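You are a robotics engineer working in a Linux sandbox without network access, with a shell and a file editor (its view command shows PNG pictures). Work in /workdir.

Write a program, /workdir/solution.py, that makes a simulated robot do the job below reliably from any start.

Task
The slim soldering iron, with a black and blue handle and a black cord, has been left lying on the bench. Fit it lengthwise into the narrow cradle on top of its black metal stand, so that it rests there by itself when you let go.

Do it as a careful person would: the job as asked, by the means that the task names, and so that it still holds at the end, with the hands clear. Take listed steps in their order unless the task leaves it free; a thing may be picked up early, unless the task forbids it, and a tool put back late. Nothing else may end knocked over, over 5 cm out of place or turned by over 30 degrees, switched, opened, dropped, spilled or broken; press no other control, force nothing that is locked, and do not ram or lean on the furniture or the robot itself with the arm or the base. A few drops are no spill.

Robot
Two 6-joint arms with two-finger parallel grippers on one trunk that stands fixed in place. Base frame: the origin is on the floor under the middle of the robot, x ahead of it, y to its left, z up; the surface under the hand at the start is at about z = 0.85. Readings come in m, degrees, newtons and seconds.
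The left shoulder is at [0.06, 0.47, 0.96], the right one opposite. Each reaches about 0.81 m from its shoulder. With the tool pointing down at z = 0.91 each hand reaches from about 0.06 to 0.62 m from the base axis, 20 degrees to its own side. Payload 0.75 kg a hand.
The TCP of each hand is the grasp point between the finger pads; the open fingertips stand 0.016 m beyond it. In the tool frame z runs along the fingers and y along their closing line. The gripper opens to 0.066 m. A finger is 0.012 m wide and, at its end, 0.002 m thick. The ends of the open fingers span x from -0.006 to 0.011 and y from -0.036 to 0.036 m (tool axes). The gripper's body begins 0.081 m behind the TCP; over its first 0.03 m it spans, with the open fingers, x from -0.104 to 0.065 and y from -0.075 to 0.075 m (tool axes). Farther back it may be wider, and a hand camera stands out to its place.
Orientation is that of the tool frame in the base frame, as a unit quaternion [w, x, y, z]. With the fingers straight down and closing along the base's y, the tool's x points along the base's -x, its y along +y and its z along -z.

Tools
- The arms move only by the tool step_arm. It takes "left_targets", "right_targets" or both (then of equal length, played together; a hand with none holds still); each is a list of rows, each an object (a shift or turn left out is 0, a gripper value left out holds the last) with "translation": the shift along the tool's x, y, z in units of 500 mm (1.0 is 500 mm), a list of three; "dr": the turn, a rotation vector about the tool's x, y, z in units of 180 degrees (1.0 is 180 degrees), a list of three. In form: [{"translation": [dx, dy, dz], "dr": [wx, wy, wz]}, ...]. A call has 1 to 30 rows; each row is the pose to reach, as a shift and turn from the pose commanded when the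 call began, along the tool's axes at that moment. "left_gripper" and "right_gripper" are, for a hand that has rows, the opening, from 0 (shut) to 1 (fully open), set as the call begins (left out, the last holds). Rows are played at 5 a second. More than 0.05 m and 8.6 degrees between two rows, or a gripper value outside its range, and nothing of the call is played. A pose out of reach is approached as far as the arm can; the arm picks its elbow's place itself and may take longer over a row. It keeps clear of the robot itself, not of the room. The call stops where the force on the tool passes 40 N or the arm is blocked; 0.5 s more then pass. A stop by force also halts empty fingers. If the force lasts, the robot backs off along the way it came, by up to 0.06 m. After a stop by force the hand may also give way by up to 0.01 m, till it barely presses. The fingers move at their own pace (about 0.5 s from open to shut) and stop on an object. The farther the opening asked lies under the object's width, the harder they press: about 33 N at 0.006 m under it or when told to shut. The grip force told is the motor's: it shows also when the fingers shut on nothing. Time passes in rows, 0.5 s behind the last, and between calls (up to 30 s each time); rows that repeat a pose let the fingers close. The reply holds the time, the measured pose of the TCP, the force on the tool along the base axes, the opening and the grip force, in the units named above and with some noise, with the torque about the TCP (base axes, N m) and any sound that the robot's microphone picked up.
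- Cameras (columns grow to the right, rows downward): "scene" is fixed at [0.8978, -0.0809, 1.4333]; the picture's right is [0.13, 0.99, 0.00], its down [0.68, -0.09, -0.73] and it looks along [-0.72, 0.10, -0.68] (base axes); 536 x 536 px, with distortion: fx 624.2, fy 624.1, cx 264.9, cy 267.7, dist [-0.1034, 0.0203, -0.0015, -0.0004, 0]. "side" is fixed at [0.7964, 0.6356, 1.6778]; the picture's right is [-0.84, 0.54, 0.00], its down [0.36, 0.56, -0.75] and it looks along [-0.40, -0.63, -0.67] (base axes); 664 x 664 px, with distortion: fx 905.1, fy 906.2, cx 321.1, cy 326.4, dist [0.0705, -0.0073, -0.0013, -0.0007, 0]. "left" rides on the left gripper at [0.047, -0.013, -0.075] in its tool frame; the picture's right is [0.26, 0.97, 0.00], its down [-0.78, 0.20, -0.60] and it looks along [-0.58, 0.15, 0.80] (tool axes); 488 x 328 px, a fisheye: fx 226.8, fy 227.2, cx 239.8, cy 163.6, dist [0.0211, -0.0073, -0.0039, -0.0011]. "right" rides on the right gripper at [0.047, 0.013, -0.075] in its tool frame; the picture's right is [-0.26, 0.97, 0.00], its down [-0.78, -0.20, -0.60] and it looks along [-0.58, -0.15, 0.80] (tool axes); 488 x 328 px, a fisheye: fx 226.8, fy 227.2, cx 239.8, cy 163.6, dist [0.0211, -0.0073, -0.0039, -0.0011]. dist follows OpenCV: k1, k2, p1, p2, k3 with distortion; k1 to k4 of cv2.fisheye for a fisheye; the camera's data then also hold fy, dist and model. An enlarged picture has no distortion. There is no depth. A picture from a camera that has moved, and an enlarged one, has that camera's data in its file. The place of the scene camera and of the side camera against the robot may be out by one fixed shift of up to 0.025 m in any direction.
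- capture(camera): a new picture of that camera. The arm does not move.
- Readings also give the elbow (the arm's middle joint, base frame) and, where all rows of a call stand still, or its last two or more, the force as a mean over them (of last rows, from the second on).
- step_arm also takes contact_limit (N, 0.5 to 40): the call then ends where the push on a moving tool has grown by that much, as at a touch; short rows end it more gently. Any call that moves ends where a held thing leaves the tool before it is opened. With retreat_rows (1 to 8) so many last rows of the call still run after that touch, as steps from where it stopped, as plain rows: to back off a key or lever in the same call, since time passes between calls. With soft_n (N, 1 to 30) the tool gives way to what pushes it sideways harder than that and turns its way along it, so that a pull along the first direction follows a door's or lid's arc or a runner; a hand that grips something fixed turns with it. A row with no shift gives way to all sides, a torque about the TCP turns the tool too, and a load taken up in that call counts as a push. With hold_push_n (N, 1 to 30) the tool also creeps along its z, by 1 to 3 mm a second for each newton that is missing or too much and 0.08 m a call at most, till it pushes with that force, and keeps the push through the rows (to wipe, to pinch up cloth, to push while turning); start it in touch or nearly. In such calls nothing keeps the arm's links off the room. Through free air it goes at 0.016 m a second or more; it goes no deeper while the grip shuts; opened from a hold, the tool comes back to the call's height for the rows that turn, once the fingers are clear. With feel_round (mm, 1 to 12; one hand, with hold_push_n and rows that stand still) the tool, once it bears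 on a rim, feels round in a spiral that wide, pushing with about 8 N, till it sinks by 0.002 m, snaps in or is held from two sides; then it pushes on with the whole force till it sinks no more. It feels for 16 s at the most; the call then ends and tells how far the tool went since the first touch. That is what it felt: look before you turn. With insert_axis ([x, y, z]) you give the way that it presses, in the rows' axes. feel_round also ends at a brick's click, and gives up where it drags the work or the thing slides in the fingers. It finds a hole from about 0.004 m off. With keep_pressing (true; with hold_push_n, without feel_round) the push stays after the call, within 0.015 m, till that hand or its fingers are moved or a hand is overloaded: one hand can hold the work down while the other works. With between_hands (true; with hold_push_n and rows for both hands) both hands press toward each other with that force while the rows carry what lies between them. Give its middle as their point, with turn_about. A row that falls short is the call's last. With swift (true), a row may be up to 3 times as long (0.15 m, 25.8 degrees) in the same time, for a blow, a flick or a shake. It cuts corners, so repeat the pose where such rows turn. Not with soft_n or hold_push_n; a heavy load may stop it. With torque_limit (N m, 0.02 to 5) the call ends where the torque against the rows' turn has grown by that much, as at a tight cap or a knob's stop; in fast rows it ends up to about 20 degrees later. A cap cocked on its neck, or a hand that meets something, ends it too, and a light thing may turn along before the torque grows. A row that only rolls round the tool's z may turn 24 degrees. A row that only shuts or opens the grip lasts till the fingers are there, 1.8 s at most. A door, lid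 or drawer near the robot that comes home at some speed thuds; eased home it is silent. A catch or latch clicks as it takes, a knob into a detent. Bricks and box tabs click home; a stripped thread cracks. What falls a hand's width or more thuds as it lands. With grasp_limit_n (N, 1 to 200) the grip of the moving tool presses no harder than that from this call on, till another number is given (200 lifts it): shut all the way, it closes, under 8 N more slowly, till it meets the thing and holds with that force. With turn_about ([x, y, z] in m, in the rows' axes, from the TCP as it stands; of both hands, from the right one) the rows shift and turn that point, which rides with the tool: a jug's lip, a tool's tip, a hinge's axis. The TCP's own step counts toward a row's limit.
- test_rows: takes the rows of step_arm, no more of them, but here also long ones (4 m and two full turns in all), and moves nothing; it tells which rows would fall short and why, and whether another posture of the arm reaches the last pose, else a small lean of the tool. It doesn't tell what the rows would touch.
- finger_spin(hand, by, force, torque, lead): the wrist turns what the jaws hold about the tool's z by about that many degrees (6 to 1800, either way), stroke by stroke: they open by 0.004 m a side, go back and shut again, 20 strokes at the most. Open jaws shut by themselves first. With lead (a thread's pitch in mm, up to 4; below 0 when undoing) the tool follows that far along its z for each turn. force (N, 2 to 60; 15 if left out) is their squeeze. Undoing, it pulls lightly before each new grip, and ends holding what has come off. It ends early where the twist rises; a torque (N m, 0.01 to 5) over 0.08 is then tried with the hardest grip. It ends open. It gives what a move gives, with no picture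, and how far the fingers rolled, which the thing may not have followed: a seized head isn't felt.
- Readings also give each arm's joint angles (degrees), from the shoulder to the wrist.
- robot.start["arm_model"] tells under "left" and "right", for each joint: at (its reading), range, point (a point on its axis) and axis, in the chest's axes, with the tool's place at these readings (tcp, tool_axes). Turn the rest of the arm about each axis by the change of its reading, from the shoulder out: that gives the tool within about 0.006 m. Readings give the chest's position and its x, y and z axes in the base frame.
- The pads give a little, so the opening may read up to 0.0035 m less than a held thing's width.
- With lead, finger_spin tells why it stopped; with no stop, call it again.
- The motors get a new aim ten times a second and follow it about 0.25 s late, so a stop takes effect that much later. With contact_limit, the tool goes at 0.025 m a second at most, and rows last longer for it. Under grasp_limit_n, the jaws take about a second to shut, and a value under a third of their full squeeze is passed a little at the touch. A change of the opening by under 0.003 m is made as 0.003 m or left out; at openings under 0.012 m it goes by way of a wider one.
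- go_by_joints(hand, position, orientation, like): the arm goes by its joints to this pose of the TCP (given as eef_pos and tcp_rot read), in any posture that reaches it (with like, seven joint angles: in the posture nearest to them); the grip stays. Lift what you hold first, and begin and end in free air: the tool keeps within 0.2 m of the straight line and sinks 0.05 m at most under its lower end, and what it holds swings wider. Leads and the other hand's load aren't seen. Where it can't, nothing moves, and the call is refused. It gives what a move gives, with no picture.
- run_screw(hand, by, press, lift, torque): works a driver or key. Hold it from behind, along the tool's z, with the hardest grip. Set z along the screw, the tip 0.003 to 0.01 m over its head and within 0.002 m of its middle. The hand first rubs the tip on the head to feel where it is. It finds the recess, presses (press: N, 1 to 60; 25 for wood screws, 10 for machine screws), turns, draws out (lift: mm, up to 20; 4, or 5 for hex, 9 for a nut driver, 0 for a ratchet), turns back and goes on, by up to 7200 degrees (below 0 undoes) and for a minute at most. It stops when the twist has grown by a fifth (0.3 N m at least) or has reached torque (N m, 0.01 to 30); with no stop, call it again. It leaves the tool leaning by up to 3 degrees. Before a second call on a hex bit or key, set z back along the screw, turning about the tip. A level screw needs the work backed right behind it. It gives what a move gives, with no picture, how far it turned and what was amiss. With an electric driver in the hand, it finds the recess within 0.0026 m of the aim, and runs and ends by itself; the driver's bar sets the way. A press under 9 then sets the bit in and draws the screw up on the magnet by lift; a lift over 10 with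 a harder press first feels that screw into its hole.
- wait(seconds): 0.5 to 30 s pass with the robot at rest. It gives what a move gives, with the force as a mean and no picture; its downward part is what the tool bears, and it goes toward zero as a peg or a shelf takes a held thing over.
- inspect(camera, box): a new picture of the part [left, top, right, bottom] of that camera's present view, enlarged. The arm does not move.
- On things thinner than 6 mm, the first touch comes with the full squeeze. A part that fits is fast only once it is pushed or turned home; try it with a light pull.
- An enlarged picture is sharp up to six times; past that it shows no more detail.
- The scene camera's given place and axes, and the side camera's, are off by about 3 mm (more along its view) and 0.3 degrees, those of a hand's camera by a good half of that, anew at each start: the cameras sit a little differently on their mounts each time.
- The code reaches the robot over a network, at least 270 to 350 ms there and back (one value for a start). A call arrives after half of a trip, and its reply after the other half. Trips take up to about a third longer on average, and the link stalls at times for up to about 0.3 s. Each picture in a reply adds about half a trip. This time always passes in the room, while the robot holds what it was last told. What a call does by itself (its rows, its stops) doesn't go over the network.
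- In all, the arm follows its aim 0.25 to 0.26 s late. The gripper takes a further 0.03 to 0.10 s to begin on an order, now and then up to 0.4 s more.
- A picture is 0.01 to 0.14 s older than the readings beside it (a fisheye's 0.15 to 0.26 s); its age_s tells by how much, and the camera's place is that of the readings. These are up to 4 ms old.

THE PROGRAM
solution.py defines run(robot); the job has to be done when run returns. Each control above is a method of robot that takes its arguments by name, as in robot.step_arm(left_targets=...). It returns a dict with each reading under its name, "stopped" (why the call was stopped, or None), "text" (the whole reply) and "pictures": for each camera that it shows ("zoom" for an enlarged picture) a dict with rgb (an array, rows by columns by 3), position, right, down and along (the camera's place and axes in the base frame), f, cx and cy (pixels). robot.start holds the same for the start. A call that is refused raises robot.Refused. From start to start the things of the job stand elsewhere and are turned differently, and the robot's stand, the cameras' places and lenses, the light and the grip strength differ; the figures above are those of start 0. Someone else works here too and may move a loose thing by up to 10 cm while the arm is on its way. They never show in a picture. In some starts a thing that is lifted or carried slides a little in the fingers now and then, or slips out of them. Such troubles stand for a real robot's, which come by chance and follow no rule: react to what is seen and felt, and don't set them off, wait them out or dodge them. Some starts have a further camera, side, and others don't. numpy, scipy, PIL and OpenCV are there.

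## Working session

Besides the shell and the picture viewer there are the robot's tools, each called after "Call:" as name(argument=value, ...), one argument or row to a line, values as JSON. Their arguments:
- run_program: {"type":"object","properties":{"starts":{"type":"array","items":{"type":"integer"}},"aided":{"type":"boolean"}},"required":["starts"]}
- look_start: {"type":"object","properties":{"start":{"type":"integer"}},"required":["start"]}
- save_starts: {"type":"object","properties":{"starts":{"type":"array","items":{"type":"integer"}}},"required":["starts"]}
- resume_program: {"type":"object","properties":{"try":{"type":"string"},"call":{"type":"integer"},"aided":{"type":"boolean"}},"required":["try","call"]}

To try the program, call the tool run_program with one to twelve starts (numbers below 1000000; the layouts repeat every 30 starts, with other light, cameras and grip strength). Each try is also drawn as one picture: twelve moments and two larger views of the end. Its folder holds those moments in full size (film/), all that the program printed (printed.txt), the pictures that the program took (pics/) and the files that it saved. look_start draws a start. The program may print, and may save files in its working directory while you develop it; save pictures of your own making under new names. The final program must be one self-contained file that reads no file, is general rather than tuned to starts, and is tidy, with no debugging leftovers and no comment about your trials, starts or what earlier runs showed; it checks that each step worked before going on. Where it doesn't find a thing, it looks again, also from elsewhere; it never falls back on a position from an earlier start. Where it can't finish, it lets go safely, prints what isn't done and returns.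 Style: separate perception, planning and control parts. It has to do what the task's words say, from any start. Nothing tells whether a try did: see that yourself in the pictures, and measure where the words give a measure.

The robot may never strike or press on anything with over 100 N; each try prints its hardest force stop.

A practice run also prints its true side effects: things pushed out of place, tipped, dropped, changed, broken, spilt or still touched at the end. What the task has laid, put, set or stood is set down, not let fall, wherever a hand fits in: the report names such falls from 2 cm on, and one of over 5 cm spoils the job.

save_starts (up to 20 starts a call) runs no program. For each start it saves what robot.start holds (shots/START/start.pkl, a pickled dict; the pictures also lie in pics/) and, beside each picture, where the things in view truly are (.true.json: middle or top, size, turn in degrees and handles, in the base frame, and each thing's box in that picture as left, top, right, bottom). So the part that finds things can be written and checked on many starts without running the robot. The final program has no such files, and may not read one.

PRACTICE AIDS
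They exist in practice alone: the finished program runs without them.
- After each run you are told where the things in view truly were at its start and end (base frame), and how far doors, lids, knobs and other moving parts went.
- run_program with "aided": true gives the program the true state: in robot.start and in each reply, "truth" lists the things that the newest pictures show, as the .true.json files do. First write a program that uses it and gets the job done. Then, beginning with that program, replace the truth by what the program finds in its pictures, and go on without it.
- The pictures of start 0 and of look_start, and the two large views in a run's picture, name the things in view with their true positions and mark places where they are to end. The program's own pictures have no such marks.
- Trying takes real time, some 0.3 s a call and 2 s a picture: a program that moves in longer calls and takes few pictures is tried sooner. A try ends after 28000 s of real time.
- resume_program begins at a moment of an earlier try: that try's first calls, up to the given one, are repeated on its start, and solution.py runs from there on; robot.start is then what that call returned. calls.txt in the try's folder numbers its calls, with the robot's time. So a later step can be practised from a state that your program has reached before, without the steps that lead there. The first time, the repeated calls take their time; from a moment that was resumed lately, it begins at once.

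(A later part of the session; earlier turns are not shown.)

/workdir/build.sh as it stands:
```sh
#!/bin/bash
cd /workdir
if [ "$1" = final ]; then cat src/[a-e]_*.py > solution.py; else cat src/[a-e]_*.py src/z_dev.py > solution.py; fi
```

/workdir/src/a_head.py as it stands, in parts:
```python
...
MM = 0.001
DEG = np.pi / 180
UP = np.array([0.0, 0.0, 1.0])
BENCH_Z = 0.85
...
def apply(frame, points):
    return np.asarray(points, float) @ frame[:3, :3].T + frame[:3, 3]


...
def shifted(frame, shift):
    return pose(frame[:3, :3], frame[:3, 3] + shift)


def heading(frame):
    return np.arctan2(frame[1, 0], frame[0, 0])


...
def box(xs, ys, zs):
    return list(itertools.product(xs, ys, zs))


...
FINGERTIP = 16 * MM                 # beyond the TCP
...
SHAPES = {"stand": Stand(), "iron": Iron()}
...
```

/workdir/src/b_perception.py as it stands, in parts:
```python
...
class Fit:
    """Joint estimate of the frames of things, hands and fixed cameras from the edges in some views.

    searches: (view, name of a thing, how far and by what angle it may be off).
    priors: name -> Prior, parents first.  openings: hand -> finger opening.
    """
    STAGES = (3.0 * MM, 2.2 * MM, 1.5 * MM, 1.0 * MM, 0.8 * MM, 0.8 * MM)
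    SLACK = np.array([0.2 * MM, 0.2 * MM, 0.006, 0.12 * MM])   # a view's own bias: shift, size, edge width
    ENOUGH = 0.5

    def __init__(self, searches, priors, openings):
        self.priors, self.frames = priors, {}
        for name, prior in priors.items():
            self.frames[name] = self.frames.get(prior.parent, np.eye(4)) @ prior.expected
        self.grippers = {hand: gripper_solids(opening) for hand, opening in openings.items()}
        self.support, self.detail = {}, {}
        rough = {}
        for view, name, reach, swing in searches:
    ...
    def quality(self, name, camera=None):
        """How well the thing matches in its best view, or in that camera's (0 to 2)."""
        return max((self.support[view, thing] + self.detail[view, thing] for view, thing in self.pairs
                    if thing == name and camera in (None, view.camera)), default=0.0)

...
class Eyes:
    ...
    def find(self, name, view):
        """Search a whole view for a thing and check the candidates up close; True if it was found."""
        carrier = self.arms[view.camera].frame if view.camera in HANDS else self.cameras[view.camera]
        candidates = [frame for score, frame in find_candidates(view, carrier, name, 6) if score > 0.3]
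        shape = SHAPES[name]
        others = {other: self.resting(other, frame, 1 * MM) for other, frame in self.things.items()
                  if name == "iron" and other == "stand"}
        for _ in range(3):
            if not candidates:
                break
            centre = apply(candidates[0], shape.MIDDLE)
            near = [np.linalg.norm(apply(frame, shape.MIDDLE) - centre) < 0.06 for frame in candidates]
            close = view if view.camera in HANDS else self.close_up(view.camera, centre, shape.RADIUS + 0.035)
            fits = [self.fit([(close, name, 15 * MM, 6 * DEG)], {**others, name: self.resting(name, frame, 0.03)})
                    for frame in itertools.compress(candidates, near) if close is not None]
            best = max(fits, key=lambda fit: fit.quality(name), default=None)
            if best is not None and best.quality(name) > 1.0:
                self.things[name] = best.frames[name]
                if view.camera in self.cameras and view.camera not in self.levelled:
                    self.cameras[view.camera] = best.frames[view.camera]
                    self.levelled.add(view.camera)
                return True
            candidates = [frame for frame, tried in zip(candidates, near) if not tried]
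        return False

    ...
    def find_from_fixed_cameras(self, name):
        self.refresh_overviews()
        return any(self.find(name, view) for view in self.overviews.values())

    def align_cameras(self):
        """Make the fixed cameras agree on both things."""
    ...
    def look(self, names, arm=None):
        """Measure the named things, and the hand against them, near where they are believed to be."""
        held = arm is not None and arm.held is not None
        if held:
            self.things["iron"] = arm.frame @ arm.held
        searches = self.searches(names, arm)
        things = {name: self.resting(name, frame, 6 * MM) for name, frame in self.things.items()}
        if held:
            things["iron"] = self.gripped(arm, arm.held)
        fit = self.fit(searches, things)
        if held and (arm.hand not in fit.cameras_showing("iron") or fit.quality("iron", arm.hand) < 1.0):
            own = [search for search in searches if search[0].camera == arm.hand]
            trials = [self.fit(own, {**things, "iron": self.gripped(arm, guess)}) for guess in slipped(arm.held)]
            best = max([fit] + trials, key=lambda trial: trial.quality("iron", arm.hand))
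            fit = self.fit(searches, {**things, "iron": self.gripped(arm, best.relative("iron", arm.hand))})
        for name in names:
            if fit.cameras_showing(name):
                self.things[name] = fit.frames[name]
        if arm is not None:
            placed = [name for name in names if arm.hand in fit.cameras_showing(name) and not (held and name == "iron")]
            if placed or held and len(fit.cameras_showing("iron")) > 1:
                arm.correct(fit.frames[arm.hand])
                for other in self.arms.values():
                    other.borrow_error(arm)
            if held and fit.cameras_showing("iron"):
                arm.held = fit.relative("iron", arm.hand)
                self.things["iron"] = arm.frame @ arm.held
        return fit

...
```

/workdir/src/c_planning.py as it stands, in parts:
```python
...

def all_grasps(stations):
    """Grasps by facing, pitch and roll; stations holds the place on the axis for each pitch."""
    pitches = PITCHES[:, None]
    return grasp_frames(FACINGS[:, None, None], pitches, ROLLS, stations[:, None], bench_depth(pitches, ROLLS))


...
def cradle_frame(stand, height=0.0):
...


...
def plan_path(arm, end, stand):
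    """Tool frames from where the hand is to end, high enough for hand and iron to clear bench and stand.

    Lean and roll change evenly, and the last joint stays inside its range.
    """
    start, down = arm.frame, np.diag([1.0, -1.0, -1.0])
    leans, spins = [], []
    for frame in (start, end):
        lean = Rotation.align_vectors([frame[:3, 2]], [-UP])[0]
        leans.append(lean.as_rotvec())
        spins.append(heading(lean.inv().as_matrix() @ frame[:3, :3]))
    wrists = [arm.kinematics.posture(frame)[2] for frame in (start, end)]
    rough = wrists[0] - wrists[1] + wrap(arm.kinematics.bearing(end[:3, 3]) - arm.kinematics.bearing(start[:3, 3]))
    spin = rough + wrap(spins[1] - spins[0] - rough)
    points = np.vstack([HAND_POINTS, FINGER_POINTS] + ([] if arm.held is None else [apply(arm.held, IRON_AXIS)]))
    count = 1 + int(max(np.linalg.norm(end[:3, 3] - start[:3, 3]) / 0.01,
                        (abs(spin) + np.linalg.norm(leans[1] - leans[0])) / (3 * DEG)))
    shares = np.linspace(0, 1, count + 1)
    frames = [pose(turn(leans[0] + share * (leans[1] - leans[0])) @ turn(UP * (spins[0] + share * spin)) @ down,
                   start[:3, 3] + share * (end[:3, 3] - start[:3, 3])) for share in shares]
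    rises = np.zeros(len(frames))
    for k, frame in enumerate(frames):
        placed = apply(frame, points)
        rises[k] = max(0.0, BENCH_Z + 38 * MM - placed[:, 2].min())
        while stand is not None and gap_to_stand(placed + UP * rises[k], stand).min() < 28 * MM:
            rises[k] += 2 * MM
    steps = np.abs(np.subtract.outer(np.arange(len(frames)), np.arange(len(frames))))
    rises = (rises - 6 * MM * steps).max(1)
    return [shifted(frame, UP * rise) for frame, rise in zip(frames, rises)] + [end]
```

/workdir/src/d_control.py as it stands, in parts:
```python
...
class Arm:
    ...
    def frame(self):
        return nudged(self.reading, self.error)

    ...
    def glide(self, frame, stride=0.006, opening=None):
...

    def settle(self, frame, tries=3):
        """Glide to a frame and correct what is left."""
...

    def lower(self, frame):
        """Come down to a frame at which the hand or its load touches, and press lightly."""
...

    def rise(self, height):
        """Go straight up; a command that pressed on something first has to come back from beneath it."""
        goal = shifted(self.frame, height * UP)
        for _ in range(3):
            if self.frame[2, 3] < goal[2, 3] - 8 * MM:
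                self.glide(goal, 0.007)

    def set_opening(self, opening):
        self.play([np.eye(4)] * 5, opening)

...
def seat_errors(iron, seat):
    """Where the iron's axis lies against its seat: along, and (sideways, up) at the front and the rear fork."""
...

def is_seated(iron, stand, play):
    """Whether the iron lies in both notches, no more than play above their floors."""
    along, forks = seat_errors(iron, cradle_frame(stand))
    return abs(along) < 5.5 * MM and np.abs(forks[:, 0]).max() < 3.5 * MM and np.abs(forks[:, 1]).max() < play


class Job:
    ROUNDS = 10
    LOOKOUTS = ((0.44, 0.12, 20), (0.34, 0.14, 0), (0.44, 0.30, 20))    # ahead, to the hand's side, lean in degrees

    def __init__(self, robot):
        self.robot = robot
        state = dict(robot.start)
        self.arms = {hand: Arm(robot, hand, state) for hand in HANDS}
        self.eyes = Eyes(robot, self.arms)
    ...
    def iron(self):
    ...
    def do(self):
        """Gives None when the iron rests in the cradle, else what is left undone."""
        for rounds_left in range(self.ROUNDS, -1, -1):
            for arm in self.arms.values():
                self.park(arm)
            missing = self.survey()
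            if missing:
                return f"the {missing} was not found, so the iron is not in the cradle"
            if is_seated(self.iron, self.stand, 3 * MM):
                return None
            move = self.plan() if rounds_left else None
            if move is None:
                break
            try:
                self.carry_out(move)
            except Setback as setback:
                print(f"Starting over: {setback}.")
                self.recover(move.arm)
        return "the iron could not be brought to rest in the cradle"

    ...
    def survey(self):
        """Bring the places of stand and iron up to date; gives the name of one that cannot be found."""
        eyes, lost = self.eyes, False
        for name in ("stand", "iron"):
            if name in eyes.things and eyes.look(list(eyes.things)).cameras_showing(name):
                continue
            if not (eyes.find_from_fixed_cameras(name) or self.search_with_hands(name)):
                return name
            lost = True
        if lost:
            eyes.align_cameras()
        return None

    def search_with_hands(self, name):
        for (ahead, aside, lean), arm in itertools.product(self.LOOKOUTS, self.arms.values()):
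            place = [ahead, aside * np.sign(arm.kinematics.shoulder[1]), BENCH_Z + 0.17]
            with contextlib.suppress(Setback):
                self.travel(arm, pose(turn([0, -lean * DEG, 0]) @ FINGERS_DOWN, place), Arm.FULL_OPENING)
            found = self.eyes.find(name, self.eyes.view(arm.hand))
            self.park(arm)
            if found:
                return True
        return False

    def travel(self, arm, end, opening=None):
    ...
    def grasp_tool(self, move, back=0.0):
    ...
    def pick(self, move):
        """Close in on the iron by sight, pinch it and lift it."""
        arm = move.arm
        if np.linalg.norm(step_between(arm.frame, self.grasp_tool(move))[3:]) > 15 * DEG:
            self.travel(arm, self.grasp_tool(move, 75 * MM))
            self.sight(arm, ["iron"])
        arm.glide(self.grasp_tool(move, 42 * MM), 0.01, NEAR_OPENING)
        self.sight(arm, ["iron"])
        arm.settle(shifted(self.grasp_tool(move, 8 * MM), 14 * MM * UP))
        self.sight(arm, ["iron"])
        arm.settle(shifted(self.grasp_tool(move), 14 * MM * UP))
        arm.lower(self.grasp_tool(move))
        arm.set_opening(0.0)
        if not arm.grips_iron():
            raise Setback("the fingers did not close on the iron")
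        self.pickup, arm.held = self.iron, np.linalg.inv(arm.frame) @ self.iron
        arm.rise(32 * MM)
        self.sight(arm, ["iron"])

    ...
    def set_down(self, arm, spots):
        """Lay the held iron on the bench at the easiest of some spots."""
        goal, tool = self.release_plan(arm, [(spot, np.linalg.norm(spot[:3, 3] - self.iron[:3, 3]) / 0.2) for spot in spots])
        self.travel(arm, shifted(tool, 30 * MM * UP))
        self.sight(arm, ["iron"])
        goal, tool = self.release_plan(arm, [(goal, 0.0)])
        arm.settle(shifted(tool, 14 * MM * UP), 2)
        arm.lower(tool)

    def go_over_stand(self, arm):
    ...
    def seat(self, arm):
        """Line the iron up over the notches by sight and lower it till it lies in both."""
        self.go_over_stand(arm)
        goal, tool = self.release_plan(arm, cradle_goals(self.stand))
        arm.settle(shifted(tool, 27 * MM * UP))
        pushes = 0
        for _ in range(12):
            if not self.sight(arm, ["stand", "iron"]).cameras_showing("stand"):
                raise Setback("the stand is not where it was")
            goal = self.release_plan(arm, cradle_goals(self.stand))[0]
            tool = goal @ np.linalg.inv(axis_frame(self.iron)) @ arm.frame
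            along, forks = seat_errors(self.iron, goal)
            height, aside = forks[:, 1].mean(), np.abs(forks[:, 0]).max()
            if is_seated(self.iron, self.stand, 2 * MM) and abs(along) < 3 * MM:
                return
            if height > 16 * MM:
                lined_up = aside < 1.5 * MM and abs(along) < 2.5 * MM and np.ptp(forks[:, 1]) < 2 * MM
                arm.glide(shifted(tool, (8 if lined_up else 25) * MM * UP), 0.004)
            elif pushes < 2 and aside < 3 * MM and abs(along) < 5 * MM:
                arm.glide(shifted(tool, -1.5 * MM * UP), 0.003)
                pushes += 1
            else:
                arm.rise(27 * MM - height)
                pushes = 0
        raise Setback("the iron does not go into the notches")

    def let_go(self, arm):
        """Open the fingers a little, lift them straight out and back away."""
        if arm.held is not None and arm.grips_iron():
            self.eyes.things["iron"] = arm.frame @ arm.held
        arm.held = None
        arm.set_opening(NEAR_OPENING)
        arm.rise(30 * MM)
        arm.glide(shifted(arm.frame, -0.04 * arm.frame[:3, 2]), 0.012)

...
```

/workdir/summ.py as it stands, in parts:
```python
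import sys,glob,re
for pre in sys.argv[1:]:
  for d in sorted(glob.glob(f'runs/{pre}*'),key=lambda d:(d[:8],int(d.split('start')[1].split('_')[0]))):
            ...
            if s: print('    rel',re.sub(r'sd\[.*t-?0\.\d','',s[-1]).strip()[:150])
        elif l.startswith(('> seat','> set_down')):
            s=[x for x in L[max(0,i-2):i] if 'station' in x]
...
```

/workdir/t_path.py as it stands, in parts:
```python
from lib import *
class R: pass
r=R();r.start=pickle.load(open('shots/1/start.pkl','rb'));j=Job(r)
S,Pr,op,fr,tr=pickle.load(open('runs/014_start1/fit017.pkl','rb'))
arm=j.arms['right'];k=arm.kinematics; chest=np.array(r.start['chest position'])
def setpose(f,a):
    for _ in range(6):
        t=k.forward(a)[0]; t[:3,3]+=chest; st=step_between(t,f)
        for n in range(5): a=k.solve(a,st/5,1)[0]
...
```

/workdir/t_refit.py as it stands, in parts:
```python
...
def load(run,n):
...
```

```bash
cd /workdir && python3 - <<'E'
p='src/c_planning.py'; s=open(p).read()
s=s.replace("BENCH_Z + 38 * MM - placed","BENCH_Z + 62 * MM - placed")
open(p,'w').write(s)
p='src/d_control.py'; s=open(p).read()
old=s[s.index("    def rise(self, height):"):s.index("    def set_opening")]
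new='''    def withdraw(self, way):
        """Move off by a shift; a command that pressed on something first has to come back from beneath it."""
        goal = shifted(self.frame, way)
        for _ in range(3):
            if self.frame[2, 3] < goal[2, 3] - 8 * MM:
                self.glide(goal, 0.007)

'''
s=s.replace(old,new)
s=s.replace("arm.rise(32 * MM)","arm.withdraw(32 * MM * UP)").replace("arm.rise(27 * MM - height)","arm.withdraw((27 * MM - height) * UP)")
s=s.replace('''        arm.rise(30 * MM)
        arm.glide(shifted(arm.frame, -0.04 * arm.frame[:3, 2]), 0.012)''','''        arm.withdraw(-30 * MM * arm.frame[:3, 2])
        arm.glide(shifted(arm.frame, -0.04 * arm.frame[:3, 2]), 0.012)''').replace("arm.rise(30 * MM)","arm.withdraw(30 * MM * UP)")
s=s.replace('"""Open the fingers a little, lift them straight out and back away."""','"""Open the fingers a little and draw them out along their own length."""')
old=s[s.index("def is_seated"):s.index("class Job:")]
new='''def is_seated(iron, stand, front_play, rear_play):
    """Whether the iron lies in both notches, no more than the given plays above their floors."""
    along, forks = seat_errors(iron, cradle_frame(stand))
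    return (abs(along) < 7 * MM and np.abs(forks[:, 0]).max() < 3.5 * MM
            and np.all(np.abs(forks[:, 1]) < [front_play, rear_play]))


'''
s=s.replace(old,new)
s=s.replace("is_seated(self.iron, self.stand, 3 * MM)","is_seated(self.iron, self.stand, 11 * MM, 3 * MM)").replace("is_seated(self.iron, self.stand, 2 * MM)","is_seated(self.iron, self.stand, 2 * MM, 2 * MM)")
old=s[s.index("        eyes, lost = self.eyes, False"):s.index("    def search_with_hands")]
new='''        eyes = self.eyes
        fit = eyes.look(list(eyes.things)) if eyes.things else None
        lost = [name for name in SHAPES if fit is None or fit.quality(name) < Fit.SURE]
        for name in lost:
            if not (eyes.find_from_fixed_cameras(name) or self.search_with_hands(name)):
                return name
        if lost:
            eyes.align_cameras()
        return None

'''
s=s.replace(old,new)
s=s.replace('''        arm.lower(self.grasp_tool(move))
''','''        if self.iron[2, 3] > BENCH_Z + 20 * MM:
            arm.settle(self.grasp_tool(move), 2)
        else:
            arm.lower(self.grasp_tool(move))
''')
s=s.replace('''        arm.settle(shifted(tool, 14 * MM * UP), 2)
        arm.lower(tool)
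''','''        tool = above_bench(tool)
        arm.settle(shifted(tool, 14 * MM * UP), 2)
        arm.lower(tool)
''')
s=s.replace('''        self.travel(arm, shifted(tool, 30 * MM * UP))
        arm.lower(tool)''','''        self.travel(arm, shifted(tool, 30 * MM * UP))
        arm.lower(above_bench(tool))''')
open(p,'w').write(s)
p='src/c_planning.py'; s=open(p).read()
s=s.replace('''def all_grasps(''','''def above_bench(tool):
    """The tool frame, raised if need be till the shut fingertips just meet the bench."""
    tips = apply(tool, np.array(box((-6, 8), (-9, 9), (FINGERTIP / MM,))) * MM)
    return shifted(tool, max(0.0, BENCH_Z - tips[:, 2].min()) * UP)


def all_grasps(''')
open(p,'w').write(s)
p='src/b_perception.py'; s=open(p).read()
s=s.replace("    ENOUGH = 0.5\n","    ENOUGH = 0.5                    # share of an outline that a view has to show to be used\n    SURE = 1.0                      # quality from which a match is taken for the thing\n")
s=s.replace('best.quality(name) > 1.0','best.quality(name) > Fit.SURE').replace('arm.hand) < 1.0)','arm.hand) < Fit.SURE)')
open(p,'w').write(s)
p='summ.py'; s=open(p).read()
s=s.replace("        elif l.startswith(('> seat'","""        elif l.startswith('< do') or i==len(L)-1:
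            n=[int(re.search(r'fit(\\d+)',x).group(1)) for x in L if x.startswith(' fit')][-1]
            if i==len(L)-1: print('    end',endstate(d,n))
        elif l.startswith(('> seat'""")
s=s.replace("for pre in","""from lib import *
def endstate(d,n):
    S,Pr,op,fr,tr=pickle.load(open(f'{d}/fit{n:03d}.pkl','rb')); o=''
    if 'iron' in fr and 'stand' in fr:
        a,f=seat_errors(fr['iron'],cradle_frame(fr['stand'])); o=f'al {a*1e3:.1f} y{(f[:,0]*1e3).round(1)} z{(f[:,1]*1e3).round(1)} st {heading(fr["stand"])/DEG:.0f}'
    if len(tr)==2: o+=f' TRUE z {(tr["iron"][2,3]+tr["iron"][2,0]*.016-.8933)*1e3:.1f}'
    return o
for pre in""",1)
open(p,'w').write(s)
E
./build.sh; python3 summ.py 011_start2
```

```text
== 011_start2 The iron rests in its cradle. calls 64
   P right 2.0 f1 p24 r10 False
   P right 1.9 f1 p24 r10 False
    held w 11.9 station -3.4 y -0.8 depth 3.5 pitch 24.8 skew 0.2
    rel seat -2.2 y[-0.4 -0.4] z[0.6 0.7]  TRUE -1.3 y[0. 0.] z0.7 st-90
    end al -2.5 y[-1.2  0.8] z[0.5 0.1] st -93 TRUE z 0.7
```

Call:
run_program(
  starts=[4,5,6,8,9,10,11,12],
  aided=true,
)

```text
start 4: the program ran to its end; ended at 323 s after 191 calls; force stops 0; side effects: none; picture: runs/016_start4/film.png
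truly, at the start (base frame, m): soldering iron middle [0.534, 0.024, 0.859], turned -174.0 degrees; iron cradle top [0.48, -0.086, 0.886], turned -90.0 degrees; iron stand middle [0.48, -0.117, 0.876], turned -90.0 degrees; scrap tin middle [0.35, 0.35, 0.87], turned -90.0 degrees; new carbon filter middle [0.39, -0.388, 0.856], turned 0.0 degrees; reset button middle [0.615, 0.233, 0.867], slid to -0.0 (shut 0.0, open 0.002); probe cable middle [0.639, -0.228, 0.852]; board power switch middle [0.616, 0.383, 0.873], slid to 0.0 (shut 0.0, open 0.005); oscilloscope probe middle [0.726, -0.16, 0.855], turned 0.0 degrees; pulled capacitor middle [0.596, 0.418, 0.855], turned 105.0 degrees; iron cord middle [0.743, 0.129, 0.869]; flux brush middle [0.648, -0.36, 0.86], turned 0.0 degrees; pliers middle [0.631, -0.423, 0.858], turned 0.0 degrees
truly, at the end (base frame, m): soldering iron middle [0.482, -0.099, 0.895], turned -96.0 degrees; iron cradle top [0.483, -0.085, 0.886], turned -93.0 degrees; scrap tin middle [0.35, 0.35, 0.87], turned -90.0 degrees; new carbon filter middle [0.39, -0.388, 0.856], turned 0.0 degrees; iron stand middle [0.481, -0.116, 0.876], turned -93.0 degrees; pulled capacitor middle [0.596, 0.418, 0.855], turned 105.0 degrees; board power switch middle [0.616, 0.383, 0.873], slid to 0.0 (shut 0.0, open 0.005); pulled capacitor middle [0.61, 0.449, 0.855], turned -56.0 degrees; reset button middle [0.615, 0.233, 0.867], slid to -0.0 (shut 0.0, open 0.002); pliers middle [0.631, -0.423, 0.858], turned 0.0 degrees; pulled capacitor middle [0.621, 0.423, 0.855], turned 129.0 degrees; pulled capacitor middle [0.628, 0.473, 0.855], turned -127.0 degrees; probe cable middle [0.639, -0.228, 0.852]; pulled capacitor middle [0.65, 0.425, 0.855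], turned -154.0 degrees; pulled capacitor middle [0.648, 0.448, 0.855], turned -178.0 degrees
truly, parts that move: reset button slides from 0 (shut) to 2 (open) mm: -0 at the start, -0 to -0 on the way, -0 at the end; board power switch slides from 0 (shut) to 5 (open) mm: 0 at the start, 0 to 0 on the way, 0 at the end
Starting over: the iron does not go into the notches.
The iron rests in its cradle.

start 5: the program ran to its end; ended at 176 s after 98 calls; force stops 0; side effects: none; picture: runs/016_start5/film.png
truly, at the start (base frame, m): soldering iron middle [0.553, 0.089, 0.859], turned -122.0 degrees; iron cradle top [0.48, -0.086, 0.886], turned -90.0 degrees; iron stand middle [0.48, -0.117, 0.876], turned -90.0 degrees; new carbon filter middle [0.39, -0.388, 0.856], turned 0.0 degrees; meter lead middle [0.61, 0.964, 0.854]; scrap tin middle [0.35, 0.35, 0.87], turned -90.0 degrees; probe cable middle [0.638, -0.228, 0.852]
truly, at the end (base frame, m): soldering iron middle [0.483, -0.101, 0.895], turned -98.0 degrees; iron cradle top [0.485, -0.085, 0.886], turned -95.0 degrees; scrap tin middle [0.35, 0.35, 0.87], turned -90.0 degrees; new carbon filter middle [0.39, -0.388, 0.856], turned 0.0 degrees; iron stand middle [0.482, -0.115, 0.876], turned -95.0 degrees; pulled capacitor middle [0.596, 0.418, 0.855], turned 105.0 degrees; board power switch middle [0.616, 0.383, 0.873], slid to 0.0 (shut 0.0, open 0.005); pulled capacitor middle [0.61, 0.449, 0.855], turned -56.0 degrees; pulled capacitor middle [0.621, 0.423, 0.855], turned 129.0 degrees; reset button middle [0.615, 0.233, 0.867], slid to -0.0 (shut 0.0, open 0.002); pliers middle [0.631, -0.423, 0.858], turned 0.0 degrees; pulled capacitor middle [0.628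, 0.473, 0.855], turned -127.0 degrees; probe cable middle [0.638, -0.228, 0.852]; cross screwdriver middle [0.64, -0.475, 0.865], turned 0.0 degrees; pulled capacitor middle [0.65, 0.425, 0.855], turned -154.0 degrees; pulled capacitor middle [0.648, 0.448, 0.855], turned -178.0 degrees
truly, parts that move: board power switch slides from 0 (shut) to 5 (open) mm: 0 at the start, 0 to 0 on the way, 0 at the end; reset button slides from 0 (shut) to 2 (open) mm: -0 at the start, -0 to -0 on the way, -0 at the end
The iron rests in its cradle.

start 6: the program ran to its end; ended at 1155 s after 657 calls; force stops 0; side effects: none; picture: runs/016_start6/film.png
truly, at the start (base frame, m): soldering iron middle [0.553, 0.086, 0.859], turned 136.0 degrees; iron cradle top [0.48, -0.086, 0.886], turned -90.0 degrees; iron stand middle [0.48, -0.117, 0.876], turned -90.0 degrees; new carbon filter middle [0.39, -0.388, 0.856], turned 0.0 degrees; scrap tin middle [0.35, 0.35, 0.87], turned -90.0 degrees; meter lead middle [0.61, 0.964, 0.854]; pulled capacitor middle [0.61, 0.449, 0.855], turned -56.0 degrees; pulled capacitor middle [0.628, 0.473, 0.855], turned -127.0 degrees; meter probe middle [0.681, 0.913, 0.855], turned 0.0 degrees
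truly, at the end (base frame, m): soldering iron middle [0.449, 0.0, 0.858], turned -157.0 degrees; iron cradle top [0.483, -0.083, 0.886], turned -91.0 degrees; scrap tin middle [0.35, 0.35, 0.87], turned -90.0 degrees; new carbon filter middle [0.39, -0.388, 0.856], turned 0.0 degrees; iron stand middle [0.483, -0.113, 0.876], turned -91.0 degrees; pulled capacitor middle [0.596, 0.418, 0.855], turned 105.0 degrees; board power switch middle [0.616, 0.383, 0.873], slid to 0.0 (shut 0.0, open 0.005); pliers middle [0.631, -0.423, 0.858], turned 0.0 degrees; pulled capacitor middle [0.61, 0.449, 0.855], turned -56.0 degrees; pulled capacitor middle [0.621, 0.423, 0.855], turned 129.0 degrees; reset button middle [0.615, 0.233, 0.867], slid to -0.0 (shut 0.0, open 0.002); cross screwdriver middle [0.64, -0.475, 0.865], turned 0.0 degrees; probe cable middle [0.638, -0.228, 0.852]; pulled capacitor middle [0.628, 0.473, 0.855], turned -127.0 degrees; flux brush middle [0.648, -0.36, 0.86], turned 0.0 degrees; pulled capacitor middle [0.65, 0.425, 0.855], turned -154.0 degrees
truly, parts that move: board power switch slides from 0 (shut) to 5 (open) mm: 0 at the start, 0 to 0 on the way, 0 at the end; reset button slides from 0 (shut) to 2 (open) mm: -0 at the start, -0 to -0 on the way, -0 at the end
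Starting over: the iron does not go into the notches.
Starting over: the iron does not go into the notches.
Starting over: the iron does not go into the notches.
Starting over: the iron does not go into the notches.
Not done: the iron could not be brought to rest in the cradle.

start 8: the program ran to its end; ended at 185 s after 108 calls; force stops 0; side effects: none; picture: runs/016_start8/film.png
truly, at the start (base frame, m): soldering iron middle [0.514, 0.014, 0.859], turned -145.0 degrees; iron cradle top [0.53, -0.136, 0.886], turned -90.0 degrees; iron stand middle [0.53, -0.167, 0.876], turned -90.0 degrees; scrap tin middle [0.4, 0.3, 0.87], turned -90.0 degrees; new carbon filter middle [0.44, -0.438, 0.856], turned 0.0 degrees; probe cable middle [0.689, -0.278, 0.852]
truly, at the end (base frame, m): soldering iron middle [0.532, -0.147, 0.897], turned -101.0 degrees; iron cradle top [0.535, -0.134, 0.886], turned -98.0 degrees; scrap tin middle [0.4, 0.3, 0.87], turned -90.0 degrees; new carbon filter middle [0.44, -0.438, 0.856], turned 0.0 degrees; iron stand middle [0.531, -0.164, 0.876], turned -98.0 degrees; board power switch middle [0.666, 0.333, 0.873], slid to 0.0 (shut 0.0, open 0.005)
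truly, parts that move: board power switch slides from 0 (shut) to 5 (open) mm: 0 at the start, 0 to 0 on the way, 0 at the end; reset button slides from 0 (shut) to 2 (open) mm: -0 at the start, -0 to -0 on the way, -0 at the end
The iron rests in its cradle.

start 9: the program ran to its end; ended at 220 s after 112 calls; force stops 0; side effects: none; picture: runs/016_start9/film.png
truly, at the start (base frame, m): soldering iron middle [0.59, 0.036, 0.858], turned 50.0 degrees; iron cradle top [0.53, -0.136, 0.886], turned -90.0 degrees; scrap tin middle [0.4, 0.3, 0.87], turned -90.0 degrees; iron stand middle [0.53, -0.167, 0.876], turned -90.0 degrees; new carbon filter middle [0.44, -0.438, 0.856], turned 0.0 degrees
truly, at the end (base frame, m): soldering iron middle [0.529, -0.156, 0.894], turned -90.0 degrees; iron cradle top [0.53, -0.136, 0.886], turned -90.0 degrees; scrap tin middle [0.4, 0.3, 0.87], turned -90.0 degrees; new carbon filter middle [0.44, -0.438, 0.856], turned 0.0 degrees; iron stand middle [0.53, -0.167, 0.876], turned -90.0 degrees; board power switch middle [0.666, 0.333, 0.873], slid to 0.0 (shut 0.0, open 0.005)
truly, parts that move: board power switch slides from 0 (shut) to 5 (open) mm: 0 at the start, 0 to 0 on the way, 0 at the end; reset button slides from 0 (shut) to 2 (open) mm: -0 at the start, -0 to -0 on the way, -0 at the end
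The iron rests in its cradle.

start 10: the program ran to its end; ended at 165 s after 100 calls; force stops 0; side effects: none; picture: runs/016_start10/film.png
truly, at the start (base frame, m): soldering iron middle [0.447, 0.029, 0.859], turned -170.0 degrees; iron cradle top [0.48, -0.136, 0.886], turned -90.0 degrees; iron stand middle [0.48, -0.167, 0.876], turned -90.0 degrees; new carbon filter middle [0.39, -0.438, 0.856], turned 0.0 degrees; probe cable middle [0.639, -0.278, 0.852]; scrap tin middle [0.35, 0.3, 0.87], turned -90.0 degrees; oscilloscope probe middle [0.726, -0.21, 0.855], turned 0.0 degrees; flux brush middle [0.648, -0.41, 0.86], turned 0.0 degrees; pliers middle [0.631, -0.473, 0.858], turned 0.0 degrees; cross screwdriver middle [0.64, -0.525, 0.865], turned 0.0 degrees; probe plug middle [0.763, -0.34, 0.857], turned -90.0 degrees; reset button middle [0.615, 0.183, 0.867], slid to -0.0 (shut 0.0, open 0.002); solder wick spool middle [0.8, -0.305, 0.854], turned -90.0 degrees; soldering mat middle [0.752, -0.029, 0.852], turned -90.0 degrees; iron cord middle [0.723, 0.057, 0.874]
truly, at the end (base frame, m): soldering iron middle [0.483, -0.148, 0.894], turned -99.0 degrees; iron cradle top [0.485, -0.134, 0.886], turned -97.0 degrees; scrap tin middle [0.35, 0.3, 0.87], turned -90.0 degrees; new carbon filter middle [0.39, -0.438, 0.856], turned 0.0 degrees; iron stand middle [0.482, -0.164, 0.876], turned -97.0 degrees; board power switch middle [0.616, 0.333, 0.873], slid to 0.0 (shut 0.0, open 0.005); pliers middle [0.631, -0.473, 0.858], turned 0.0 degrees; probe cable middle [0.639, -0.278, 0.852]; reset button middle [0.615, 0.183, 0.867], slid to -0.0 (shut 0.0, open 0.002); cross screwdriver middle [0.64, -0.525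, 0.865], turned 0.0 degrees; flux brush middle [0.648, -0.41, 0.86], turned 0.0 degrees
truly, parts that move: reset button slides from 0 (shut) to 2 (open) mm: -0 at the start, -0 to -0 on the way, -0 at the end; board power switch slides from 0 (shut) to 5 (open) mm: 0 at the start, 0 to 0 on the way, 0 at the end
The iron rests in its cradle.

start 11: the program ran to its end; ended at 289 s after 161 calls; force stops 0; side effects: none; picture: runs/016_start11/film.png
truly, at the start (base frame, m): soldering iron middle [0.606, 0.078, 0.859], turned 172.0 degrees; iron cradle top [0.53, -0.136, 0.886], turned -90.0 degrees; iron stand middle [0.53, -0.167, 0.876], turned -90.0 degrees; new carbon filter middle [0.44, -0.438, 0.856], turned 0.0 degrees; meter lead middle [0.66, 0.914, 0.854]
truly, at the end (base frame, m): soldering iron middle [0.535, -0.147, 0.894], turned -102.0 degrees; iron cradle top [0.538, -0.133, 0.886], turned -99.0 degrees; scrap tin middle [0.4, 0.3, 0.87], turned -90.0 degrees; new carbon filter middle [0.44, -0.438, 0.856], turned 0.0 degrees; iron stand middle [0.533, -0.164, 0.876], turned -99.0 degrees; pulled capacitor middle [0.646, 0.368, 0.855], turned 105.0 degrees; board power switch middle [0.666, 0.333, 0.873], slid to 0.0 (shut 0.0, open 0.005)
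truly, parts that move: board power switch slides from 0 (shut) to 5 (open) mm: 0 at the start, 0 to 0 on the way, 0 at the end; reset button slides from 0 (shut) to 2 (open) mm: -0 at the start, -0 to -0 on the way, -0 at the end
The iron rests in its cradle.

start 12: the program ran to its end; ended at 181 s after 101 calls; force stops 0; side effects: none; picture: runs/016_start12/film.png
truly, at the start (base frame, m): soldering iron middle [0.53, 0.101, 0.859], turned 78.0 degrees; iron cradle top [0.48, -0.036, 0.886], turned -90.0 degrees; iron stand middle [0.48, -0.067, 0.876], turned -90.0 degrees; new carbon filter middle [0.39, -0.338, 0.856], turned 0.0 degrees; scrap tin middle [0.35, 0.4, 0.87], turned -90.0 degrees; probe cable middle [0.639, -0.178, 0.852]; reset button middle [0.615, 0.283, 0.867], slid to -0.0 (shut 0.0, open 0.002); iron cord middle [0.697, 0.143, 0.871]; flux brush middle [0.648, -0.31, 0.86], turned 0.0 degrees; pliers middle [0.631, -0.373, 0.858], turned 0.0 degrees; oscilloscope probe middle [0.726, -0.11, 0.855], turned 0.0 degrees; cross screwdriver middle [0.64, -0.425, 0.865], turned 0.0 degrees; board power switch middle [0.616, 0.433, 0.873], slid to 0.0 (shut 0.0, open 0.005)
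truly, at the end (base frame, m): soldering iron middle [0.479, -0.051, 0.894], turned -93.0 degrees; iron cradle top [0.48, -0.036, 0.886], turned -90.0 degrees; scrap tin middle [0.35, 0.4, 0.87], turned -90.0 degrees; new carbon filter middle [0.39, -0.338, 0.856], turned 0.0 degrees; reset button middle [0.615, 0.283, 0.867], slid to -0.0 (shut 0.0, open 0.002); board power switch middle [0.616, 0.433, 0.873], slid to 0.0 (shut 0.0, open 0.005); pulled capacitor middle [0.596, 0.468, 0.855], turned 105.0 degrees; iron stand middle [0.48, -0.067, 0.876], turned -90.0 degrees; pulled capacitor middle [0.61, 0.499, 0.855], turned -56.0 degrees; pulled capacitor middle [0.621, 0.473, 0.855], turned 129.0 degrees; flux brush middle [0.648, -0.31, 0.86], turned 0.0 degrees
truly, parts that move: reset button slides from 0 (shut) to 2 (open) mm: -0 at the start, -0 to -0 on the way, -0 at the end; board power switch slides from 0 (shut) to 5 (open) mm: 0 at the start, 0 to 0 on the way, 0 at the end
The iron rests in its cradle.
```

```bash
cd /workdir; python3 summ.py 016 | cut -c1-130 | awk '/== 016_start6/{c=0;f=1} /== 016_start8/{f=0} {c++; if(!f||c<22)print}'
```

```text
== 016_start4 The iron rests in its cradle. calls 191
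   P left 2.7 f1 p36 r15 [432.9 -19.3 ] y-157.5 
   P left 1.4 f1 p36 r10 [432.9 -19.3 ] y-157.5 
    held w 13.8 station -24.0 y 0.8 depth 3.8 pitch 37.0 skew 0.3
   P right 1.3 f1 p20 r-10 False
   P right 1.4 f1 p16 r-15 False
    held w 13.3 station -4.1 y 1.2 depth 3.7 pitch 16.0 skew 0.2
    SETBACK the iron does not go into the notches
    > put_back c132
   P right 0.3 f1 p12 r-0 False
   P right 0.4 f1 p16 r-0 False
    held w 13.8 station -6.0 y 0.5 depth 7.5 pitch 16.2 skew -0.3
    rel seat 0.1 y[-0.  -0.2] z[1.9 1.9]  TRUE -0.3 y[1. 1.] z0.7 st-90
    end al -1.8 y[-1.   0.8] z[1.5 0.5] st -93 TRUE z 1.7
== 016_start5 The iron rests in its cradle. calls 98
   P left 1.9 f1 p-8 r20 [427.4   9.8 ] y-112.5 
   P left 1.7 f1 p-8 r15 [427.4 -25.2 ] y-135.0 
    held w 13.8 station -22.4 y -3.8 depth 8.5 pitch -7.5 skew 0.0
   P right 1.3 f1 p20 r-10 False
   P right 1.1 f1 p20 r-5 False
    held w 14.1 station -7.2 y 0.1 depth 4.4 pitch 21.6 skew -0.1
    rel seat 0.4 y[0.2 0.9] z[1.7 0.5]  TRUE 0.2 y[0.9 1.7] z1.7 st-90
    end al -0.3 y[-0.9  0.9] z[2.  0.9] st -95 TRUE z 1.7
== 016_start6 Not done: the iron could not be brought to rest in the cradle. calls 657
   P left 0.5 f1 p32 r0 [404.7  11.7 ] y-157.5 
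   P left 1.0 f1 p32 r0 [404.7 -23.3 ] y-157.5 
    held w 13.6 station -21.6 y -0.8 depth 6.1 pitch 33.5 skew 0.8
   P right 2.1 f1 p24 r-10 False
   P right 2.0 f1 p36 r0 [404.2 -21.6 ] y-157.5 
    held w 13.9 station -24.6 y -1.1 depth 2.6 pitch 38.2 skew 0.3
   P right 2.5 f1 p24 r-15 False
   P right 2.3 f1 p24 r-10 False
    held w 13.9 station -6.7 y -1.4 depth 2.3 pitch 25.5 skew 1.4
    SETBACK the iron does not go into the notches
    > put_back c177
   P right 1.2 f1 p20 r-5 False
   P right 1.0 f1 p20 r-5 False
    held w 13.9 station -7.4 y -1.3 depth 4.1 pitch 20.9 skew -0.1
    SETBACK the iron does not go into the notches
    > put_back c279
   P right 0.6 f1 p32 r-0 [405.7 -20.4 ] y-135.0 
   P right 0.5 f1 p32 r0 [405.7 -20.4 ] y-157.5 
    held w 13.9 station -25.4 y -1.4 depth 3.2 pitch 33.4 skew -0.1
   P right 1.1 f1 p20 r-5 False
== 016_start8 The iron rests in its cradle. calls 108
   P right 1.5 f1 p40 r0 [483.6 -67.  ] y-135.0 
   P right 0.9 f1 p36 r-5 [483.6 -67.  ] y-135.0 
    held w 13.4 station -20.2 y -1.5 depth 6.7 pitch 36.8 skew -0.2
   P right 0.7 f1 p16 r0 False
   P right 0.7 f1 p20 r0 False
    held w 12.8 station -3.3 y -2.5 depth 8.9 pitch 20.3 skew 1.4
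    rel seat -1.0 y[-0.2  0.3] z[0.7 0.7]  TRUE -0.8 y[-0.1  0.6] z0.7 st-90
    end al -3.1 y[-1.1  0.8] z[3.6 0.1] st -98 TRUE z 3.7
== 016_start9 The iron rests in its cradle. calls 112
   P right 4.4 f-1 p-32 r-5 [473.6  -8.6 ] y135.0 
   P left 6.9 f1 p-12 r-35 [473.6 -43.6 ] y-112.5 
   P left 6.9 f1 p-12 r-35 [473.6 -43.8 ] y-112.5 
   P left 6.6 f1 p12 r-30 [473.6 -43.8 ] y-157.5 
    held w 13.8 station -22.4 y 3.9 depth 1.4 pitch 10.2 skew 0.2
   P right 0.3 f1 p12 r-0 False
   P right 0.3 f1 p12 r0 False
    held w 12.6 station -3.6 y 2.1 depth 9.4 pitch 10.6 skew -0.7
    rel seat 1.3 y[0.7 0.7] z[0.8 0.8]  TRUE 1.0 y[1. 1.] z0.7 st-90
    end al 3.8 y[-1.1 -1.3] z[0.1 0.3] st -90 TRUE z 0.7
== 016_start10 The iron rests in its cradle. calls 100
   P left 0.7 f1 p32 r0 [434.4 -24.  ] y180.0 
   P left 0.5 f1 p28 r5 [434.4 -24.  ] y157.5 
    held w 13.8 station -24.8 y 0.1 depth 4.3 pitch 27.2 skew 0.4
   P right 0.3 f1 p12 r0 False
   P right 0.4 f1 p12 r-5 False
    held w 12.8 station -3.1 y -0.2 depth 6.5 pitch 11.0 skew 0.3
    rel seat -1.0 y[0.1 0.1] z[0.7 0.8]  TRUE -0.8 y[0. 0.] z0.7 st-90
    end al -1.4 y[-1.2  0.5] z[0.4 0. ] st -96 TRUE z 0.7
== 016_start11 The iron rests in its cradle. calls 161
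   P left 1.9 f1 p36 r10 [475.8 -13.  ] y180.0 
   P left 1.6 f1 p36 r10 [475.8 -13.  ] y180.0 
    held w 13.9 station -21.5 y -1.5 depth 4.2 pitch 37.1 skew 0.4
   P right 0.8 f1 p36 r-0 [475.6 -48.4 ] y-157.5 
   P right 0.9 f1 p36 r0 [475.6 -48.4 ] y-157.5 
    held w 13.9 station -25.2 y -1.1 depth 3.5 pitch 38.0 skew 0.1
   P right 0.9 f1 p20 r-5 False
   P right 1.0 f1 p20 r-5 False
    held w 13.9 station -5.9 y -1.2 depth 6.8 pitch 19.6 skew -1.7
    rel seat -0.7 y[1.1 0.8] z[0.2 1.1]  TRUE -0.9 y[1. 1.] z0.7 st-90
    end al -1.7 y[-1.3  0.5] z[-0.  -0.5] st -99 TRUE z 0.7
== 016_start12 The iron rests in its cradle. calls 101
   P left 0.5 f1 p20 r-5 [425.3  50.1 ] y-135.0 
   P left 0.4 f1 p24 r-5 [425.3  50.1 ] y-157.5 
    held w 10.2 station 16.7 y 0.6 depth 6.5 pitch 24.8 skew 0.4
   P right 1.8 f1 p16 r-15 False
   P right 1.9 f1 p20 r-15 False
    held w 13.9 station -4.4 y 0.5 depth 7.5 pitch 19.8 skew 0.8
    rel seat -0.5 y[0.5 0.3] z[1.2 1.7]  TRUE -0.3 y[0. 0.] z0.7 st-90
    end al -0.9 y[-0.9  0.7] z[0.7 0.2] st -90 TRUE z 0.7
```

```bash
cd /workdir && for s in 6 4; do echo S$s; awk '/^> seat/{n++} n==1' runs/016_start$s/log.txt | awk '/SETBACK/{exit} {print}' | grep -v '^ fit' | sed -E 's/ +iron \[.*\] w/ w/; s/sd\[.*t-?0\.[0-9]//; s/^ +//' | cut -c1-150 | head -$((s==6?44:30)); done
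```

```text
S6
> seat c122
r go21 [  -4.6 -107.3   52.5] 78.1 off [ 1.4 -0.6  2.4] 0.7 F[24 16  0] el 54 wr -58
w 13.9 station -8.4 y -1.6 depth 2.7 pitch 27.0 skew 2.1
seat 10.0 y[3.  4.9] z[45.1 40.9]  TRUE 10.7 y[3.1 4.7] z45.7 st-90
r go1 [ -4.5   7.8 -16.8] 7.1 off [-0.4 -0.   0.3] 0.5 F[20 14 -1] el 64 wr -67
w 13.9 station -8.9 y -1.5 depth 3.1 pitch 27.1 skew 2.6
seat 1.2 y[-1. -1.] z[27.5 27.6]  TRUE 2.0 y[-1. -1.] z27.7 st-90
r go1 [  1.    0.2 -19.5] 0.1 off [1.  0.3 1.1] 0.1 F[4 3 6] el 66 wr -68
w 13.9 station -9.8 y -1.4 depth 2.0 pitch 29.8 skew 2.5
seat 0.6 y[0.6 0.4] z[9.4 7.3]  TRUE 1.0 y[1. 1.] z8.7 st-90
r go1 [-0.5 -2.  -9.7] 2.7 off [-0.   0.8  2. ] 0.6 F[20 13 -1] el 70 wr -72
w 13.9 station -10.3 y -1.2 depth 4.0 pitch 30.0 skew 2.7
seat 4.8 y[-0.1  0.1] z[4.  3.7]  TRUE 3.0 y[0. 0.] z1.7 st-90
r go1 [-0.   2.7 -5.4] 0.4 off [ 0.7 -0.1  5.2] 1.0 F[ 1 -1 10] el 70 wr -73
w 13.9 station -9.7 y -1.1 depth 4.0 pitch 30.5 skew 2.7
seat 1.6 y[0.4 0.2] z[3.4 3.7]  TRUE -1.0 y[1. 1.] z0.7 st-90
r go1 [ 0.   0.  23.5] 0.0 off [-1.7 -0.9 -8.4] 0.9 F[ 0 -1 -9] el 68 wr -70
r go1 [1.7 0.9 8.4] 0.9 off [-0.6  0.2 -1.4] 0.7 F[-7 -5 -7] el 67 wr -70
w 13.9 station -6.2 y -2.3 depth 4.9 pitch 30.0 skew 3.0
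seat -2.4 y[0.8 1. ] z[25.3 25.5]  TRUE -1.0 y[1. 1.] z25.7 st-90
r go1 [ -0.8  -2.4 -17.5] 0.4 off [0.9 0.2 2.6] 0.5 F[3 2 6] el 68 wr -72
w 13.9 station -10.0 y -1.4 depth 0.9 pitch 31.6 skew 3.0
seat 1.5 y[ 0.1 -0.3] z[7.7 6.6]  TRUE 2.0 y[1.1 0.3] z6.7 st-90
r go1 [ 0.1  0.1 -8.6] 1.6 off [0.7 0.8 1.4] 0.3 F[11  7  2] el 71 wr -74
w 13.9 station -10.5 y -1.2 depth 4.4 pitch 31.6 skew 3.0
seat 3.4 y[0.7 0.7] z[3.5 3.8]  TRUE 1.0 y[1. 1.] z0.7 st-90
r go1 [-0.7  1.4 -5.1] 0.3 off [ 0.9 -0.8  4.8] 0.7 F[ 7  1 12] el 71 wr -74
w 13.9 station -10.0 y -0.8 depth 4.7 pitch 32.4 skew 2.9
seat 2.6 y[0.5 0.5] z[3.8 3.7]  TRUE -0.0 y[1. 1.] z0.7 st-90
r go1 [ 0.   0.  23.2] 0.0 off [-1.5 -0.1 -7. ] 1.2 F[ -1   0 -10] el 69 wr -72
w 13.9 station -8.0 y -1.7 depth 4.0 pitch 31.5 skew 3.3
seat -0.6 y[-0.4 -0.1] z[18.4 17.9]  TRUE -0.0 y[0. 0.] z18.7 st-90
r go1 [  0.3  -1.8 -10.1] 0.8 off [0.6 1.2 4.8] 0.9 F[9 5 4] el 70 wr -75
w 13.9 station -10.6 y -0.9 depth 1.5 pitch 32.1 skew 3.2
seat 0.9 y[-0.1 -0.2] z[10.6 10.6]  TRUE 1.1 y[0. 0.] z10.7 st-90
r go1 [  0.1  -1.1 -12.1] 0.1 off [0.7 1.  1.4] 0.5 F[ 7  2 11] el 72 wr -76
w 13.9 station -10.2 y -1.5 depth 4.5 pitch 32.8 skew 3.6
seat 3.8 y[0.6 0.9] z[3.8 3.6]  TRUE 0.1 y[1. 1.] z0.7 st-90
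r go1 [-0.7  1.7 -5.2] 0.5 off [1.  0.2 5. ] 0.7 F[ 9  3 14] el 72 wr -77
w 13.9 station -9.4 y -1.4 depth 4.4 pitch 33.2 skew 3.5
seat 1.4 y[0.6 0.9] z[3.2 3.3]  TRUE -0.9 y[1. 1.] z0.7 st-90
r go1 [ 0.   0.  23.7] 0.0 off [ -2.5  -1.6 -11.9] 1.5 F[ 3  0 -9] el 70 wr -74
r go1 [ 2.5  1.6 11.9] 1.5 off [0.  0.7 0.8] 0.2 F[ 4  1 -8] el 70 wr -74
S4
> seat c77
r go20 [  7.2 -87.2  51.5] 89.9 off [ 1.9 -0.8  1.8] 0.8 F[10  7 -5] el 51 wr -54
w 13.3 station -3.8 y 0.2 depth 4.2 pitch 17.0 skew 0.9
seat 3.1 y[5.1 6.5] z[49.6 49. ]  TRUE 4.2 y[5.9 6.7] z49.7 st-90
r go1 [ -5.4   3.1 -22.3] 2.5 off [-0.3  0.1 -0.7] 0.1 F[4 4 5] el 54 wr -56
w 13.3 station -4.4 y 0.6 depth 3.1 pitch 17.6 skew 1.1
seat 0.1 y[-0.3 -0.1] z[25.4 25. ]  TRUE 1.0 y[0. 0.] z24.7 st-90
r go1 [  0.2  -0.  -17.2] 0.5 off [-0.2 -0.6  1.6] 0.4 F[13 11  3] el 58 wr -58
w 13.3 station -4.9 y 0.7 depth 4.3 pitch 17.9 skew 1.0
seat 1.6 y[-0.1 -0.3] z[11.9 11.7]  TRUE 1.1 y[0. 0.] z9.7 st-90
r go1 [  0.2   1.6 -13.3] 0.4 off [0.4 2.1 4. ] 0.6 F[14  8 16] el 59 wr -58
w 13.2 station -4.0 y 0.5 depth 4.4 pitch 18.1 skew 1.1
seat -2.9 y[0.7 0.7] z[2.7 2.8]  TRUE -2.9 y[1. 1.] z0.7 st-90
r go1 [-0.7 -2.8 -4.2] 0.1 off [0.4 2.9 4.1] 0.7 F[19 14  8] el 60 wr -58
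w 13.3 station -4.7 y 0.5 depth 4.4 pitch 18.6 skew 1.2
seat -2.4 y[0.1 0.5] z[2.7 2.8]  TRUE -2.9 y[0.8 1.6] z0.7 st-90
r go1 [ 0.   0.  24.2] 0.0 off [ -1.2  -4.  -11.1] 1.7 F[ 4  4 -8] el 57 wr -57
r go1 [ 1.2  4.  11.1] 1.7 off [2.7 1.2 4.3] 0.9 F[24 19  1] el 56 wr -57
w 13.2 station -3.8 y 0.7 depth 4.0 pitch 16.0 skew 1.5
seat -4.5 y[2.7 3.5] z[29.1 31.8]  TRUE -3.8 y[2.8 3.6] z28.7 st-90
r go1 [-3.2 -3.6 -5.7] 3.7 off [-1.8 -1.3 -1.8] 0.5 F[-15 -14  -3] el 55 wr -56
w 13.2 station -3.7 y 0.5 depth 4.0 pitch 17.8 skew 1.8
seat 0.5 y[-2.  -1.7] z[22.8 21.3]  TRUE 1.1 y[-2. -2.] z22.7 st-90
r go1 [1.8 0.1 2.9] 2.0 off [-1.  -0.1 -0.1] 1.3 F[-11  -9  -7] el 55 wr -58
w 13.2 station -4.0 y 0.2 depth 4.2 pitch 17.9 skew 1.9
seat 0.5 y[-0.8 -1.2] z[25.6 24.9]  TRUE 1.1 y[-0.9 -1.7] z25.7 st-90
r go1 [  1.    0.4 -17.2] 1.1 off [0.8 0.1 1.1] 0.8 F[11 10  2] el 58 wr -58
w 13.2 station -4.7 y 0.8 depth 4.4 pitch 18.4 skew 1.8
seat 1.1 y[0.4 0.5] z[10.4 10.1]  TRUE 1.1 y[1. 1.] z7.7 st-90
r go1 [ -0.4   1.  -11.7] 0.4 off [0.4 0.8 3.8] 0.7 F[18 11  8] el 60 wr -59
```

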